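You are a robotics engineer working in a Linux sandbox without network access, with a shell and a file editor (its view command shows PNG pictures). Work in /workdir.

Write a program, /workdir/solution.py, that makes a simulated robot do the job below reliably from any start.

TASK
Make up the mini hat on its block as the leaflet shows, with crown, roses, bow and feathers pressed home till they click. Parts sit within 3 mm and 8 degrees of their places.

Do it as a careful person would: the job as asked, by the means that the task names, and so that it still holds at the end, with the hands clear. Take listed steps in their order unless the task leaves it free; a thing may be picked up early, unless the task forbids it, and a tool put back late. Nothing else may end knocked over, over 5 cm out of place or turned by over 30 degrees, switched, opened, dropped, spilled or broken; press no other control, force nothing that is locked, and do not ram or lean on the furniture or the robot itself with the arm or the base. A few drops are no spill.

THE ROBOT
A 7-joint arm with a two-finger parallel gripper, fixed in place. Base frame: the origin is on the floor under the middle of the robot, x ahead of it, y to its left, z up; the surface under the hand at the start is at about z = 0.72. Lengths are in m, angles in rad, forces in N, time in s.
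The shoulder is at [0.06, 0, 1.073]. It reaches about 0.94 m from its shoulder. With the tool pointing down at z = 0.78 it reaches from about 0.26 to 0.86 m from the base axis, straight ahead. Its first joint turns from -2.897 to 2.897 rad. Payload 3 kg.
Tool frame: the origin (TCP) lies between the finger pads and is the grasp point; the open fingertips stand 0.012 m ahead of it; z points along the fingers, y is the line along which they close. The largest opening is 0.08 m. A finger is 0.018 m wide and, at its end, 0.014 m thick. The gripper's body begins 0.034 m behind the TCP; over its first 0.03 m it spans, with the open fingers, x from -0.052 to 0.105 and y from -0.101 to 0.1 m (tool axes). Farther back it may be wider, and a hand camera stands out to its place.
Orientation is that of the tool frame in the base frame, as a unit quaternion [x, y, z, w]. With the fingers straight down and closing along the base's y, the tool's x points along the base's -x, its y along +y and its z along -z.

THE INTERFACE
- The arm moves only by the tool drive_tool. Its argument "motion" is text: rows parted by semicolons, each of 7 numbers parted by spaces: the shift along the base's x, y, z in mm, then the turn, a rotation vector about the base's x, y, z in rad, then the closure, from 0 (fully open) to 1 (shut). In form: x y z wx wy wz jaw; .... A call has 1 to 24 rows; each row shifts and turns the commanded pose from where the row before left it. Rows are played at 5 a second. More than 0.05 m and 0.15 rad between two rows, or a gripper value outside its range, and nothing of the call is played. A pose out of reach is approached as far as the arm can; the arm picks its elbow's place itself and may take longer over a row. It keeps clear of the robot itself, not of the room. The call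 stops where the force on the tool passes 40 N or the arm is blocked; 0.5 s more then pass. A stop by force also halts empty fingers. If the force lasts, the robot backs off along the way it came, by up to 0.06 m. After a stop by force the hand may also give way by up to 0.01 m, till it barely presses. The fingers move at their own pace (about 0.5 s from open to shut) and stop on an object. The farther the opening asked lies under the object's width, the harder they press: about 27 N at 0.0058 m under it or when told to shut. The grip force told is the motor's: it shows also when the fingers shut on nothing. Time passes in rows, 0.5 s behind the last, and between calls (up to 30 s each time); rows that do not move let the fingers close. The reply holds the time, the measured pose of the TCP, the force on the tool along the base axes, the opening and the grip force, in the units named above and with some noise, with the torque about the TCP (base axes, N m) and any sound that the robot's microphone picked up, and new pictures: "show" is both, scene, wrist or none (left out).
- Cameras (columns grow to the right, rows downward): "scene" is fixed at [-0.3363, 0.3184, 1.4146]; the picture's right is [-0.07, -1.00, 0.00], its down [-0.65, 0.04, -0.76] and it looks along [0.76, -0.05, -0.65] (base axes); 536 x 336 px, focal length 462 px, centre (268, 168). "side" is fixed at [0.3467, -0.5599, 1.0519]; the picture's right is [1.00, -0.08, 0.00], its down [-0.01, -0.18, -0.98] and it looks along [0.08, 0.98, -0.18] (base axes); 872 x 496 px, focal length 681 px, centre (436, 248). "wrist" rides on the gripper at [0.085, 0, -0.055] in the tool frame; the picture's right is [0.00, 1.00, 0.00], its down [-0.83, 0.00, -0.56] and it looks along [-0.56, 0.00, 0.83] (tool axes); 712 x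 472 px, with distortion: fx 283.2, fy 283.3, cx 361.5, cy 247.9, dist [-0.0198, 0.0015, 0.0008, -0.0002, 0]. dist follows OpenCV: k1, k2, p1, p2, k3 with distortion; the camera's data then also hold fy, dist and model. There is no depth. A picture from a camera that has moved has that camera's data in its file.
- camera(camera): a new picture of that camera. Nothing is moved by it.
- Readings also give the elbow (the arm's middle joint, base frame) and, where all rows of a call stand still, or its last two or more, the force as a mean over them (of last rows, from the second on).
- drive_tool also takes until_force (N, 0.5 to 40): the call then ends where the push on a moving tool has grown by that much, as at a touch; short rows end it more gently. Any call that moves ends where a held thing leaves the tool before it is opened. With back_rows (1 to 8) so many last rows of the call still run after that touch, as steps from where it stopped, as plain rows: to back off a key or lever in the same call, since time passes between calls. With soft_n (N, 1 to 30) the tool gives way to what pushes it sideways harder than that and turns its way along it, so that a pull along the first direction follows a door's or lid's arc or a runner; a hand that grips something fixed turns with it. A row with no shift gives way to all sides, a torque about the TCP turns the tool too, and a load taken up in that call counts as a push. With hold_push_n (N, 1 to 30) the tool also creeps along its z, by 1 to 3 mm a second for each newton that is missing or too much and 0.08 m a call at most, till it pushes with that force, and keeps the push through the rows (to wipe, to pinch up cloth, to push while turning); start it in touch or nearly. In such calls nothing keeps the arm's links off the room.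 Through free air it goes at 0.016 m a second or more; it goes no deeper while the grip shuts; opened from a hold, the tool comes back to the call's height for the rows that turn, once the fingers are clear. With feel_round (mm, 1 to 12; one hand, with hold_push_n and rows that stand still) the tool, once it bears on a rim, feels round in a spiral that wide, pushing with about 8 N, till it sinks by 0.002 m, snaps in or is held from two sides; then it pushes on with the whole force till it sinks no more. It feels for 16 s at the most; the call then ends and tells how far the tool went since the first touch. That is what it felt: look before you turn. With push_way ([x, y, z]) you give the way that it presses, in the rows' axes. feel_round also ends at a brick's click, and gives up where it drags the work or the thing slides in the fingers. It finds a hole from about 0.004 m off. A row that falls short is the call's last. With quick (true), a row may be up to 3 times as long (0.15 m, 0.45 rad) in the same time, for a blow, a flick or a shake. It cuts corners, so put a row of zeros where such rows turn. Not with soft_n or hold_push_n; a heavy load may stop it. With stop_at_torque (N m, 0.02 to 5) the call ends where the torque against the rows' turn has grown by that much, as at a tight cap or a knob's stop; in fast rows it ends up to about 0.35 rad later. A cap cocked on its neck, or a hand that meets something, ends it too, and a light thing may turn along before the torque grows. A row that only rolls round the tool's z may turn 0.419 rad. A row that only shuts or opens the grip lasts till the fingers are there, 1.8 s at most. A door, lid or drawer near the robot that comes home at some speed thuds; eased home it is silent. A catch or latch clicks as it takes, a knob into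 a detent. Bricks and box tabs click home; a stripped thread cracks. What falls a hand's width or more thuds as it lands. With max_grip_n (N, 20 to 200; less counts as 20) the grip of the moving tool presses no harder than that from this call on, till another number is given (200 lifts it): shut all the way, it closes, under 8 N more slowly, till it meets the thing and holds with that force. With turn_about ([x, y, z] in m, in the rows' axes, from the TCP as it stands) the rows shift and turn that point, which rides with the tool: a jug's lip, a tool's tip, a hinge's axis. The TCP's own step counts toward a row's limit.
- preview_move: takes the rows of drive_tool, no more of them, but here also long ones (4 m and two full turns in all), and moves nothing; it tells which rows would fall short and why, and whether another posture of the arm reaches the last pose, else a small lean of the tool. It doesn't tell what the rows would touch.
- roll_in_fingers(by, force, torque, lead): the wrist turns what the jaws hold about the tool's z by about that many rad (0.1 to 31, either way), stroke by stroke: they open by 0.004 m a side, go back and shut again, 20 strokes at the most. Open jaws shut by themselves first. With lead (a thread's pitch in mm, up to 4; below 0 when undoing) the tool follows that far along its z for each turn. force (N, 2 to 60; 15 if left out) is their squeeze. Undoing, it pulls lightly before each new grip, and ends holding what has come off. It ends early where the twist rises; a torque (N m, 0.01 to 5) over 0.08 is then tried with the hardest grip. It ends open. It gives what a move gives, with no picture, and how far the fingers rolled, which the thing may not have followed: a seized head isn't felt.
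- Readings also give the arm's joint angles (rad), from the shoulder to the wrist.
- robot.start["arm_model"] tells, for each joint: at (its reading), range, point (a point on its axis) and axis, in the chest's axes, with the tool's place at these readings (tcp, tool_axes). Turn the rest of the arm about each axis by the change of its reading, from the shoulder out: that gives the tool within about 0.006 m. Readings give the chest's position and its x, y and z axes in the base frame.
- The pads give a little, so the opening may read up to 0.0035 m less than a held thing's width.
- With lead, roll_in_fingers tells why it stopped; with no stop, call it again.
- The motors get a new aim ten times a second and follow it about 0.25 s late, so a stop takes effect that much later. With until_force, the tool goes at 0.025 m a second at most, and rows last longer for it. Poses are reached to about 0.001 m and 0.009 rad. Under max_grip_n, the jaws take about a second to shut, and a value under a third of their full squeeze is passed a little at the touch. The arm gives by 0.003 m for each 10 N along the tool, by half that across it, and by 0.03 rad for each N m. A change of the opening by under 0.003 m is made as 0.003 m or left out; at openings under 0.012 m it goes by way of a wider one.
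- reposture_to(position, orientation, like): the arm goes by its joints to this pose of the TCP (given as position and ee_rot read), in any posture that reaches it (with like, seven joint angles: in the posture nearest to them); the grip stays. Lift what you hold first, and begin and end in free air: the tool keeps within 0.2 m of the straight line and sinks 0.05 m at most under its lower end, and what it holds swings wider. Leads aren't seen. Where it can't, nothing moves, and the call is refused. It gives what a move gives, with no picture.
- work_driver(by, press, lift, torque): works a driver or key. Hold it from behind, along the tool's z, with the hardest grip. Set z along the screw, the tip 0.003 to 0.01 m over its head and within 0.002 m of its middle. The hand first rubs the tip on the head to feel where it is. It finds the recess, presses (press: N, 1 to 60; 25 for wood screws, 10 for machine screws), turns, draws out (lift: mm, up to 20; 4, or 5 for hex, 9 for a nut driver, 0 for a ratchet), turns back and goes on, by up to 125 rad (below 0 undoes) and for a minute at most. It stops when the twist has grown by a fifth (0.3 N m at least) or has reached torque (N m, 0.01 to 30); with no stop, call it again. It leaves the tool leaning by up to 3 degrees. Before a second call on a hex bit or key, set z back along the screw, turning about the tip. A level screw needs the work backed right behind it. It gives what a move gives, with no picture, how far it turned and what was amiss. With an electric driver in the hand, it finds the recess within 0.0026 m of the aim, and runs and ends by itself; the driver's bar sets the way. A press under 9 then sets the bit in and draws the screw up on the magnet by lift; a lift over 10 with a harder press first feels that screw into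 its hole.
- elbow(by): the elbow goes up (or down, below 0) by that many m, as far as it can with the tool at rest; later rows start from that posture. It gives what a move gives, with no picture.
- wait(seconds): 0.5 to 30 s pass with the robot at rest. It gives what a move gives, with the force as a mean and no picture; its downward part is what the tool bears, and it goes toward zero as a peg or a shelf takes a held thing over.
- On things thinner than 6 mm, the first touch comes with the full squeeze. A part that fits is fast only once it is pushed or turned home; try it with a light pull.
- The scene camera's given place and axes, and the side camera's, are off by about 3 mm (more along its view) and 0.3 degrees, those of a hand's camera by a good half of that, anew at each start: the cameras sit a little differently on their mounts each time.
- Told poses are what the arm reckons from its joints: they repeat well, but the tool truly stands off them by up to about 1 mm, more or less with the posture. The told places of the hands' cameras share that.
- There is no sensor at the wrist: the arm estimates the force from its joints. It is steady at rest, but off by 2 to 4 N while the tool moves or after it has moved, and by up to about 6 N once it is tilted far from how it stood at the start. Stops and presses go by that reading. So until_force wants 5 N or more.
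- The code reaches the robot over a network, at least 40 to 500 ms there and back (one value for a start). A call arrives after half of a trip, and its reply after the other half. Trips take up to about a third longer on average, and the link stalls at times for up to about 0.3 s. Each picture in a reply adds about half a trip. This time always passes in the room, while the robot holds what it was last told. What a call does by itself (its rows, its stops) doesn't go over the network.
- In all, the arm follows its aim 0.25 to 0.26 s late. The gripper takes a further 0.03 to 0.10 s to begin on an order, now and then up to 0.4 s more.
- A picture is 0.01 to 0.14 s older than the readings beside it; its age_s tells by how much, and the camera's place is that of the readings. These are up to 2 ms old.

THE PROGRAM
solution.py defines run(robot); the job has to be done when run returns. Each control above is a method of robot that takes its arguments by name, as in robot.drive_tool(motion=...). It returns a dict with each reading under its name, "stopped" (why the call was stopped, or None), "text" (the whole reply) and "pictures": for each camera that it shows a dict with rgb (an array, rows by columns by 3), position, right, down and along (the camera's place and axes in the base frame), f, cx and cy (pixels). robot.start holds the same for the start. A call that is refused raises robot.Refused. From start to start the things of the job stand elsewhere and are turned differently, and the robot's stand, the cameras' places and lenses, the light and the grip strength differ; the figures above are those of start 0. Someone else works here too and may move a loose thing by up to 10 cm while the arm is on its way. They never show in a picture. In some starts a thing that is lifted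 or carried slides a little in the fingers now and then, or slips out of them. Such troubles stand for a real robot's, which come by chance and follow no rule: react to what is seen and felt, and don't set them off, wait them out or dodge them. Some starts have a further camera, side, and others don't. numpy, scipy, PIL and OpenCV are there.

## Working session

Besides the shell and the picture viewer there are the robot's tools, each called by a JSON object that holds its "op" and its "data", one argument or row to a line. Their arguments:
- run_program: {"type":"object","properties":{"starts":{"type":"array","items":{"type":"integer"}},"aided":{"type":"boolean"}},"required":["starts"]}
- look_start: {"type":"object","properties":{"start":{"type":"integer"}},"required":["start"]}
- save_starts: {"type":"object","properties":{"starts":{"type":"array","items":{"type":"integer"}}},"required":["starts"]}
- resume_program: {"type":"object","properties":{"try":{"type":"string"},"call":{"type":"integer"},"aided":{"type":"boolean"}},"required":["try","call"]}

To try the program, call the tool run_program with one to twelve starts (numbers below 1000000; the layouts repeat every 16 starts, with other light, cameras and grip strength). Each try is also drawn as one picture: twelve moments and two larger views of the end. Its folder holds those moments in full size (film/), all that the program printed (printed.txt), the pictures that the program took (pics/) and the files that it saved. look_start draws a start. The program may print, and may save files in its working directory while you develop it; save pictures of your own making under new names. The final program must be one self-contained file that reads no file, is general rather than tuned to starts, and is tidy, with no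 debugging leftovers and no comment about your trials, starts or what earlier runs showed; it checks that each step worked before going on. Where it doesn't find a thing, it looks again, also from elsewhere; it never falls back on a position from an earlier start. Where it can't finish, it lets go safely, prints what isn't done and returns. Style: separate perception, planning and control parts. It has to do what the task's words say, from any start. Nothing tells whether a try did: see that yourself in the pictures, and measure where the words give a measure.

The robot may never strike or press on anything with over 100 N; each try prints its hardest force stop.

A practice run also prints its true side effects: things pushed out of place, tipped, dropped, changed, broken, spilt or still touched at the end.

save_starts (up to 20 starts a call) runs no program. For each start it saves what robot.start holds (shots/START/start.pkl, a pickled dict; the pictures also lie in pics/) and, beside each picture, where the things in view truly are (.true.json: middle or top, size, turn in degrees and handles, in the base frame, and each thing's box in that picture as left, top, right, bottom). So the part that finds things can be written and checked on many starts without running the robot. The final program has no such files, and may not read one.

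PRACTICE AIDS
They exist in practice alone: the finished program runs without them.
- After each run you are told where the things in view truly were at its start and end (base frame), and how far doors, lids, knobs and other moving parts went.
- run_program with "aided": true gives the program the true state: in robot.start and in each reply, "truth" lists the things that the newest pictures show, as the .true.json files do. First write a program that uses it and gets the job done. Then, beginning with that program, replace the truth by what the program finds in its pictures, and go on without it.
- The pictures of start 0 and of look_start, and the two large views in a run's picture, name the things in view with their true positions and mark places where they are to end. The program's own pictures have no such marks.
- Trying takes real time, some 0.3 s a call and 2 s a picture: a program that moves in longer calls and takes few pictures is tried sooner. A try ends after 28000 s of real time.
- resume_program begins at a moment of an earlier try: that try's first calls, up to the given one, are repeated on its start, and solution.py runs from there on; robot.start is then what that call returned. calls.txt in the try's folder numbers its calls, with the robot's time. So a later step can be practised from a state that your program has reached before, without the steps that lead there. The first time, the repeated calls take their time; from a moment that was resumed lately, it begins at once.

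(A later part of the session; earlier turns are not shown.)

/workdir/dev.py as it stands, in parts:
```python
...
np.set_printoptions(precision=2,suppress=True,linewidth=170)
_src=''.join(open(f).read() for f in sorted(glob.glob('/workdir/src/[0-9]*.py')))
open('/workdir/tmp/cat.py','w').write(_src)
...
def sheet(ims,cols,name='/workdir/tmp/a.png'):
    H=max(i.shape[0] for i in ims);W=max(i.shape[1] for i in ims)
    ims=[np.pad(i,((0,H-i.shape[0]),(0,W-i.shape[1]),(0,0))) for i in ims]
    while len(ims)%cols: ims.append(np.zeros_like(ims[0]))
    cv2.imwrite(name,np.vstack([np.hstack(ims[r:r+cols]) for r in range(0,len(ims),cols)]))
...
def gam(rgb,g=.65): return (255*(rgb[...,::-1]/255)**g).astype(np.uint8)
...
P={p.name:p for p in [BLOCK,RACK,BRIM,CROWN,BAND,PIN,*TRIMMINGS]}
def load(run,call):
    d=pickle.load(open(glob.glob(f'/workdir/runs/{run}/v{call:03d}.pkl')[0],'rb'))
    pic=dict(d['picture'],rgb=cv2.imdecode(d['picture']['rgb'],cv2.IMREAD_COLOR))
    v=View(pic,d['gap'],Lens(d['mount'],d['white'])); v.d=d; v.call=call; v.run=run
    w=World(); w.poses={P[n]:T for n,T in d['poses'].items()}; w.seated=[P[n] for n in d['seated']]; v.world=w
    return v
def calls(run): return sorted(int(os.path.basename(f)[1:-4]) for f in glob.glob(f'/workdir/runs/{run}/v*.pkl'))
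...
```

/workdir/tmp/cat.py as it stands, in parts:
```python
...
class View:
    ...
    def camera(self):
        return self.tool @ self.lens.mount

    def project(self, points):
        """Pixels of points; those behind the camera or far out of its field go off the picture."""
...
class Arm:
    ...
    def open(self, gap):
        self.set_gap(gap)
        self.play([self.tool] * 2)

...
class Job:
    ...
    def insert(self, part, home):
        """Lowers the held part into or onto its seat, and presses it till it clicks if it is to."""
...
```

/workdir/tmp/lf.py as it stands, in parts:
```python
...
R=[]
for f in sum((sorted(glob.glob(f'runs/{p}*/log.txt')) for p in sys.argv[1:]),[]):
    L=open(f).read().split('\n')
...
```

{"op": "run_program", "data": {
  "starts": [2,4,5,7,10,11],
  "aided": true
}}

```text
start 2: the program ran to its end; ended at 382 s after 229 calls; force stops 0; side effects: none; picture: runs/040_start2/film.png
truly, at the start (base frame, m): hat block middle [0.316, 0.468, 0.749], turned -165.0 degrees; straw hat brim middle [0.046, 0.618, 0.729], turned -139.0 degrees; hat band middle [0.122, 0.494, 0.726], turned 72.0 degrees; pearl hatpin middle [0.229, 0.315, 0.725], turned 39.0 degrees; straw hat crown middle [0.185, 0.388, 0.743], turned 73.0 degrees; hat feather middle [0.498, 0.42, 0.799], turned -50.0 degrees; hat rose middle [0.395, 0.263, 0.769], turned -50.0 degrees; hat rose middle [0.402, 0.348, 0.769], turned -50.0 degrees; hat rose middle [0.356, 0.309, 0.769], turned -50.0 degrees; hat bow middle [0.441, 0.302, 0.768], turned -50.0 degrees; hat feather middle [0.537, 0.374, 0.799], turned -50.0 degrees; trimmings block middle [0.444, 0.344, 0.742], turned -50.0 degrees
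truly, at the end (base frame, m): hat block middle [0.316, 0.468, 0.749], turned -165.0 degrees; straw hat brim middle [0.046, 0.618, 0.729], turned -139.0 degrees; hat band middle [0.122, 0.494, 0.726], turned 72.0 degrees; pearl hatpin middle [0.229, 0.315, 0.725], turned 39.0 degrees; straw hat crown middle [0.185, 0.388, 0.743], turned 73.0 degrees; hat feather middle [0.505, 0.399, 0.769], turned -125.0 degrees; hat rose middle [0.438, 0.482, 0.734], turned -52.0 degrees; hat rose middle [0.226, 0.602, 0.734], turned -49.0 degrees; hat rose middle [0.358, 0.307, 0.778], turned -50.0 degrees; hat bow middle [0.46, 0.263, 0.736], turned -50.0 degrees; hat feather middle [0.204, 0.496, 0.724], turned -13.0 degrees; trimmings block middle [0.442, 0.343, 0.742], turned -50.0 degrees; mini hat leaflet middle [0.478, 0.653, 0.853], turned -45.0 degrees
The hat is made up.

start 4: the program ran to its end; ended at 398 s after 231 calls; force stops 0; side effects: none; picture: runs/040_start4/film.png
truly, at the start (base frame, m): hat block middle [0.362, 0.442, 0.749], turned 82.0 degrees; straw hat brim middle [0.155, 0.55, 0.729], turned -90.0 degrees; hat band middle [0.257, 0.692, 0.726], turned -168.0 degrees; pearl hatpin middle [0.551, 0.194, 0.725], turned -65.0 degrees; straw hat crown middle [0.287, 0.317, 0.743], turned -145.0 degrees; hat feather middle [0.542, 0.384, 0.799], turned -41.0 degrees; hat rose middle [0.464, 0.213, 0.769], turned -41.0 degrees; hat rose middle [0.458, 0.298, 0.769], turned -41.0 degrees; hat rose middle [0.418, 0.253, 0.769], turned -41.0 degrees; hat bow middle [0.503, 0.259, 0.768], turned -41.0 degrees; hat feather middle [0.587, 0.345, 0.799], turned -41.0 degrees; little balloon middle [-0.032, 0.689, 0.763], turned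 -45.0 degrees; little balloon middle [0.01, 0.732, 0.763], turned -45.0 degrees; brass pole middle [-0.076, 0.733, 0.788], turned -45.0 degrees; brass pole middle [-0.033, 0.776, 0.788], turned -45.0 degrees; little balloon middle [0.053, 0.774, 0.763], turned -45.0 degrees
truly, at the end (base frame, m): hat block middle [0.362, 0.442, 0.749], turned 82.0 degrees; straw hat brim middle [0.155, 0.55, 0.729], turned -90.0 degrees; hat band middle [0.257, 0.692, 0.726], turned -168.0 degrees; pearl hatpin middle [0.551, 0.194, 0.725], turned -65.0 degrees; straw hat crown middle [0.287, 0.317, 0.743], turned -145.0 degrees; hat feather middle [0.595, 0.359, 0.77], turned -40.0 degrees; hat rose middle [0.428, 0.179, 0.734], turned -38.0 degrees; hat rose middle [0.46, 0.292, 0.778], turned -41.0 degrees; hat rose middle [0.191, 0.382, 0.73], turned -36.0 degrees; hat bow middle [0.324, 0.59, 0.733], turned -41.0 degrees; hat feather middle [0.529, 0.451, 0.725], turned -98.0 degrees; trimmings block middle [0.498, 0.3, 0.742], turned -41.0 degrees; mini hat leaflet middle [0.571, 0.596, 0.853], turned -45.0 degrees
The hat is made up.

start 5: the program ran to its end; ended at 333 s after 225 calls; force stops 0; side effects: none; picture: runs/040_start5/film.png
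truly, at the start (base frame, m): hat block middle [0.194, 0.453, 0.749], turned 126.0 degrees; straw hat brim middle [-0.032, 0.419, 0.729], turned 19.0 degrees; hat band middle [0.022, 0.6, 0.726], turned 105.0 degrees; pearl hatpin middle [0.308, 0.378, 0.725], turned -28.0 degrees; straw hat crown middle [0.249, 0.596, 0.743], turned 56.0 degrees; hat feather middle [0.361, 0.625, 0.799], turned 22.0 degrees; hat rose middle [0.476, 0.477, 0.769], turned 22.0 degrees; hat rose middle [0.398, 0.511, 0.769], turned 22.0 degrees; hat rose middle [0.42, 0.455, 0.769], turned 22.0 degrees; hat bow middle [0.454, 0.533, 0.768], turned 22.0 degrees; hat feather middle [0.416, 0.647, 0.799], turned 22.0 degrees
truly, at the end (base frame, m): hat block middle [0.194, 0.453, 0.749], turned 126.0 degrees; straw hat brim middle [-0.032, 0.419, 0.729], turned 19.0 degrees; hat band middle [0.022, 0.6, 0.726], turned 105.0 degrees; pearl hatpin middle [0.308, 0.378, 0.725], turned -28.0 degrees; straw hat crown middle [0.249, 0.596, 0.743], turned 56.0 degrees; hat feather middle [0.144, 0.544, 0.724], turned 98.0 degrees; hat rose middle [0.519, 0.495, 0.734], turned -134.0 degrees; hat rose middle [0.389, 0.512, 0.778], turned 22.0 degrees; hat rose middle [0.308, 0.467, 0.734], turned 21.0 degrees; hat bow middle [0.136, 0.588, 0.733], turned 22.0 degrees; hat feather middle [0.471, 0.684, 0.724], turned 106.0 degrees; trimmings block middle [0.415, 0.549, 0.742], turned 22.0 degrees; mini hat leaflet middle [0.18, 0.789, 0.853], turned 0.0 degrees
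The hat is made up.

start 7: the program ran to its end; ended at 363 s after 220 calls; force stops 0; side effects: none; picture: runs/040_start7/film.png
truly, at the start (base frame, m): hat block middle [0.377, 0.398, 0.749], turned 132.0 degrees; straw hat brim middle [0.218, 0.556, 0.729], turned 54.0 degrees; hat band middle [0.387, 0.744, 0.726], turned -93.0 degrees; pearl hatpin middle [0.407, 0.293, 0.725], turned 115.0 degrees; straw hat crown middle [0.489, 0.537, 0.743], turned -49.0 degrees; hat feather middle [0.604, 0.332, 0.799], turned -24.0 degrees; hat rose middle [0.58, 0.146, 0.769], turned -24.0 degrees; hat rose middle [0.55, 0.225, 0.769], turned -24.0 degrees; hat rose middle [0.525, 0.17, 0.769], turned -24.0 degrees; hat bow middle [0.604, 0.201, 0.768], turned -24.0 degrees; hat feather middle [0.659, 0.308, 0.799], turned -24.0 degrees
truly, at the end (base frame, m): hat block middle [0.377, 0.398, 0.749], turned 132.0 degrees; straw hat brim middle [0.218, 0.556, 0.729], turned 54.0 degrees; hat band middle [0.387, 0.744, 0.726], turned -93.0 degrees; pearl hatpin middle [0.407, 0.293, 0.725], turned 115.0 degrees; straw hat crown middle [0.489, 0.537, 0.743], turned -49.0 degrees; hat feather middle [0.416, 0.543, 0.725], turned -90.0 degrees; hat rose middle [0.394, 0.601, 0.734], turned -23.0 degrees; hat rose middle [0.559, 0.236, 0.778], turned -24.0 degrees; hat rose middle [0.513, 0.17, 0.778], turned -23.0 degrees; hat bow middle [0.525, 0.42, 0.726], turned -37.0 degrees; hat feather middle [0.712, 0.295, 0.748], turned -172.0 degrees; trimmings block middle [0.589, 0.24, 0.742], turned -24.0 degrees
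The hat is made up.

start 10: the program ran to its end; ended at 319 s after 207 calls; force stops 0; side effects: none; picture: runs/040_start10/film.png
truly, at the start (base frame, m): hat block middle [0.229, 0.363, 0.749], turned 42.0 degrees; straw hat brim middle [0.075, 0.528, 0.729], turned 62.0 degrees; hat band middle [0.185, 0.644, 0.726], turned -71.0 degrees; pearl hatpin middle [0.411, 0.524, 0.725], turned -145.0 degrees; straw hat crown middle [0.367, 0.452, 0.743], turned -118.0 degrees; hat feather middle [0.456, 0.407, 0.799], turned -46.0 degrees; hat rose middle [0.362, 0.244, 0.769], turned -46.0 degrees; hat rose middle [0.364, 0.329, 0.769], turned -46.0 degrees; hat rose middle [0.321, 0.288, 0.769], turned -46.0 degrees; hat bow middle [0.406, 0.286, 0.768], turned -46.0 degrees; hat feather middle [0.498, 0.363, 0.799], turned -46.0 degrees; trimmings block middle [0.407, 0.328, 0.742], turned -46.0 degrees
truly, at the end (base frame, m): hat block middle [0.229, 0.363, 0.749], turned 42.0 degrees; straw hat brim middle [0.075, 0.528, 0.729], turned 62.0 degrees; hat band middle [0.185, 0.644, 0.726], turned -71.0 degrees; pearl hatpin middle [0.411, 0.524, 0.725], turned -145.0 degrees; straw hat crown middle [0.367, 0.452, 0.743], turned -118.0 degrees; hat feather middle [0.484, 0.372, 0.768], turned -129.0 degrees; hat rose middle [0.272, 0.598, 0.73], turned -15.0 degrees; hat rose middle [0.268, 0.53, 0.734], turned -46.0 degrees; hat rose middle [0.321, 0.293, 0.778], turned -46.0 degrees; hat bow middle [0.406, 0.286, 0.768], turned -46.0 degrees; hat feather middle [0.237, 0.455, 0.724], turned 35.0 degrees; trimmings block middle [0.407, 0.328, 0.742], turned -46.0 degrees; mini hat leaflet middle [0.425, 0.688, 0.853],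 turned -44.0 degrees
The hat is made up.

start 11: the program ran to its end; ended at 438 s after 228 calls; force stops 1, the hardest at 40 N; side effects: ht plume on the floor; picture: runs/040_start11/film.png
truly, at the start (base frame, m): hat block middle [0.431, 0.328, 0.749], turned -75.0 degrees; straw hat brim middle [0.295, 0.498, 0.729], turned -51.0 degrees; hat band middle [0.527, 0.515, 0.726], turned 125.0 degrees; pearl hatpin middle [0.714, 0.362, 0.725], turned -97.0 degrees; straw hat crown middle [0.282, 0.684, 0.743], turned 74.0 degrees; hat feather middle [0.645, 0.294, 0.799], turned -36.0 degrees; hat rose middle [0.581, 0.118, 0.769], turned -36.0 degrees; hat rose middle [0.568, 0.202, 0.769], turned -36.0 degrees; hat rose middle [0.533, 0.154, 0.769], turned -36.0 degrees; hat bow middle [0.617, 0.167, 0.768], turned -36.0 degrees; hat feather middle [0.694, 0.259, 0.799], turned -36.0 degrees; little balloon middle [0.074, 0.654, 0.763], turned -45.0 degrees; little balloon middle [0.117, 0.697, 0.763], turned -45.0 degrees; brass pole middle [0.03, 0.698, 0.788], turned -45.0 degrees; little balloon middle [0.159, 0.739, 0.763], turned -45.0 degrees; brass pole middle [0.073, 0.74, 0.788], turned -45.0 degrees
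truly, at the end (base frame, m): hat block middle [0.431, 0.328, 0.749], turned -75.0 degrees; straw hat brim middle [0.295, 0.498, 0.729], turned -51.0 degrees; hat band middle [0.527, 0.515, 0.726], turned 125.0 degrees; pearl hatpin middle [0.714, 0.362, 0.725], turned -97.0 degrees; straw hat crown middle [0.282, 0.684, 0.743], turned 74.0 degrees; hat feather middle [0.611, 0.388, 0.725], turned -94.0 degrees; hat rose middle [0.553, 0.08, 0.734], turned -37.0 degrees; hat rose middle [0.561, 0.206, 0.778], turned -36.0 degrees; hat rose middle [0.45, 0.465, 0.734], turned -36.0 degrees; hat bow middle [0.422, 0.573, 0.726], turned -82.0 degrees; hat feather middle [0.903, 0.063, 0.005], turned 31.0 degrees; trimmings block middle [0.611, 0.209, 0.742], turned -36.0 degrees; mini hat leaflet middle [0.65, 0.607, 0.853], turned -45.0 degrees
The hat is made up.
```

```bash
cd /workdir && cat > tmp/drops.py <<'E'
import sys; sys.path.insert(0,'/workdir')
from dev import *
import re
out=[]
for run in sorted(glob.glob('runs/040_*')):
    r=os.path.basename(run); L=open(run+'/log.txt').read().split('\n'); cs=calls(r)
    idx=[i for i,l in enumerate(L) if l.startswith('DROP')]
    for i in idx:
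        name=L[i][5:L[i].index('[')].strip(); at=np.array(L[i][L[i].index('[')+1:-1].split(),float)
        vs=[]
        for l in L[i+1:]:
            if l.startswith('  plan') or l.startswith('DROP'): break
            m=re.match(r"   #(\d+).*'show'",l)
            if m: vs.append(int(m[1]))
        vs=vs[:3]
        key=name.split()[-1]
        T=[t for c in vs for t in load(r,c).d['truth'] if key in t['name']]
        known=[np.array(o['centre']) for o in out if o['run']==r]
        T=[t for t in T if not any(np.linalg.norm(k-t['centre'])<.004 for k in known) and (t['tilt']>3 or abs(t['centre'][2]-(.799 if key=='feather' else .769))>.003)]
        if not T: print(r,name,at,'not seen/in hole'); continue
        t=min(T,key=lambda t:np.linalg.norm((t['centre']-at)[:2]))
        print(r,name,at,'->',t['centre'],'moved %.0f'%(1000*np.linalg.norm((t['centre']-at)[:2])),'yaw',t['yaw'],'tilt',t['tilt'],vs)
        out.append(dict(run=r,name=name,views=vs,centre=t['centre'],tilt=t['tilt'],yaw=t['yaw'],at=at))
pickle.dump(out,open('tmp/drops.pkl','wb'))
ims=[]
for o in out:
    v=load(o['run'],o['views'][0]); p=P[o['name']]
    c=v.project(np.array(o['centre'])); h=(p.radius+.008)*283/np.linalg.norm(v.camera[:3,3]-o['centre']); k=240/(2*h)
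    M=np.array([[k,0,-(c[0]-h)*k],[0,k,-(c[1]-h)*k]]); im=cv2.warpAffine(gam(v.rgb),M,(240,240),flags=cv2.INTER_CUBIC)
    cv2.putText(im,'%s t%d z%d'%(o['run'][9:],o['tilt'],o['centre'][2]*1000),(2,12),0,.45,(0,0,255)); ims.append(im)
sheet(ims,7)
E
python tmp/drops.py
```

```text
040_start10 pink rose [0.27 0.53 0.82] -> [0.268, 0.53, 0.734] moved 2 yaw -46.0 tilt 0 [82, 85, 88]
040_start10 left feather [0.45 0.4  0.85] -> [0.478, 0.368, 0.771] moved 40 yaw -113.0 tilt 77 [107, 111, 114]
040_start10 red rose [0.28 0.59 0.81] -> [0.272, 0.598, 0.73] moved 13 yaw -15.0 tilt 52 [133, 136, 139]
040_start10 yellow rose [0.32 0.29 0.82] -> [0.321, 0.293, 0.778] moved 0 yaw -46.0 tilt 0 [161, 165, 168]
040_start10 right feather [0.22 0.49 0.84] -> [0.237, 0.455, 0.724] moved 37 yaw 35.0 tilt 94 [189, 192, 195]
040_start11 right feather [0.57 0.39 0.83] -> [0.611, 0.388, 0.725] moved 42 yaw -94.0 tilt 94 [88, 91, 95]
040_start11 pink rose [0.56 0.2  0.82] -> [0.561, 0.206, 0.778] moved 1 yaw -36.0 tilt 0 [117, 120, 123]
040_start11 yellow rose [0.45 0.47 0.82] -> [0.45, 0.465, 0.734] moved 4 yaw -36.0 tilt 0 [142, 145, 148]
040_start11 red rose [0.56 0.1  0.82] -> [0.553, 0.08, 0.734] moved 20 yaw -37.0 tilt 90 [167, 170, 173]
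040_start11 bow [0.43 0.57 0.81] -> [0.422, 0.573, 0.726] moved 13 yaw -82.0 tilt 90 [195, 198, 202]
040_start11 left feather [0.71 0.25 0.85] -> [0.903, 0.063, 0.005] moved 268 yaw 31.0 tilt 94 [221, 224, 227]
040_start2 pink rose [0.23 0.6  0.83] -> [0.226, 0.602, 0.734] moved 0 yaw -49.0 tilt 0 [92, 95, 99]
040_start2 left feather [0.47 0.42 0.85] -> [0.501, 0.395, 0.771] moved 38 yaw -101.0 tilt 77 [118, 122, 125]
040_start2 right feather [0.21 0.54 0.84] -> [0.204, 0.496, 0.724] moved 43 yaw -13.0 tilt 94 [145, 148, 151]
040_start2 yellow rose [0.36 0.31 0.83] -> [0.358, 0.307, 0.778] moved 2 yaw -50.0 tilt 0 [170, 173, 176]
040_start2 red rose [0.44 0.48 0.82] -> [0.438, 0.482, 0.734] moved 2 yaw -52.0 tilt 0 [195, 198, 201]
040_start2 bow [0.45 0.28 0.82] -> [0.46, 0.263, 0.736] moved 16 yaw -50.0 tilt 90 [222, 225, 228]
040_start4 bow [0.33 0.59 0.82] -> [0.324, 0.59, 0.733] moved 1 yaw -41.0 tilt 0 [86, 89, 92]
040_start4 red rose [0.44 0.19 0.83] -> [0.428, 0.179, 0.734] moved 20 yaw -38.0 tilt 90 [117, 120, 123]
040_start4 yellow rose [0.2  0.39 0.81] -> [0.191, 0.382, 0.73] moved 10 yaw -36.0 tilt 52 [142, 145, 148]
040_start4 right feather [0.57 0.39 0.86] -> [0.596, 0.36, 0.77] moved 40 yaw -39.0 tilt 77 [171, 174, 177]
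040_start4 left feather [0.49 0.46 0.86] -> [0.529, 0.451, 0.725] moved 41 yaw -98.0 tilt 94 [198, 201, 205]
040_start4 pink rose [0.46 0.29 0.81] -> [0.46, 0.292, 0.778] moved 0 yaw -41.0 tilt 0 [224, 227, 230]
040_start5 bow [0.14 0.59 0.81] -> [0.136, 0.588, 0.733] moved 1 yaw 22.0 tilt 0 [88, 91, 94]
040_start5 left feather [0.43 0.67 0.84] -> [0.471, 0.684, 0.724] moved 45 yaw 106.0 tilt 94 [116, 119, 122]
040_start5 right feather [0.1  0.54 0.84] -> [0.144, 0.544, 0.724] moved 41 yaw 98.0 tilt 94 [141, 144, 147]
040_start5 red rose [0.48 0.49 0.82] -> [0.519, 0.495, 0.734] moved 41 yaw -134.0 tilt 180 [166, 169, 172]
040_start5 yellow rose [0.31 0.47 0.81] -> [0.308, 0.467, 0.734] moved 1 yaw 21.0 tilt 0 [193, 196, 199]
040_start5 pink rose [0.39 0.51 0.83] -> [0.389, 0.512, 0.778] moved 0 yaw 22.0 tilt 0 [218, 221, 224]
040_start7 red rose [0.39 0.6  0.82] -> [0.394, 0.601, 0.734] moved 6 yaw -23.0 tilt 0 [82, 85, 88]
040_start7 right feather [0.67 0.31 0.86] -> [0.712, 0.295, 0.748] moved 45 yaw -177.0 tilt 107 [107, 110, 113]
040_start7 bow [0.53 0.43 0.81] -> [0.525, 0.42, 0.726] moved 15 yaw -37.0 tilt 90 [135, 138, 141]
040_start7 pink rose [0.56 0.24 0.8 ] -> [0.56, 0.236, 0.778] moved 1 yaw -24.0 tilt 0 [159, 162, 165]
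040_start7 left feather [0.38 0.54 0.83] -> [0.416, 0.543, 0.725] moved 37 yaw -90.0 tilt 94 [187, 190, 193]
040_start7 yellow rose [0.51 0.17 0.8 ] -> [0.513, 0.17, 0.778] moved 2 yaw -23.0 tilt 0 [213, 216, 219]
```

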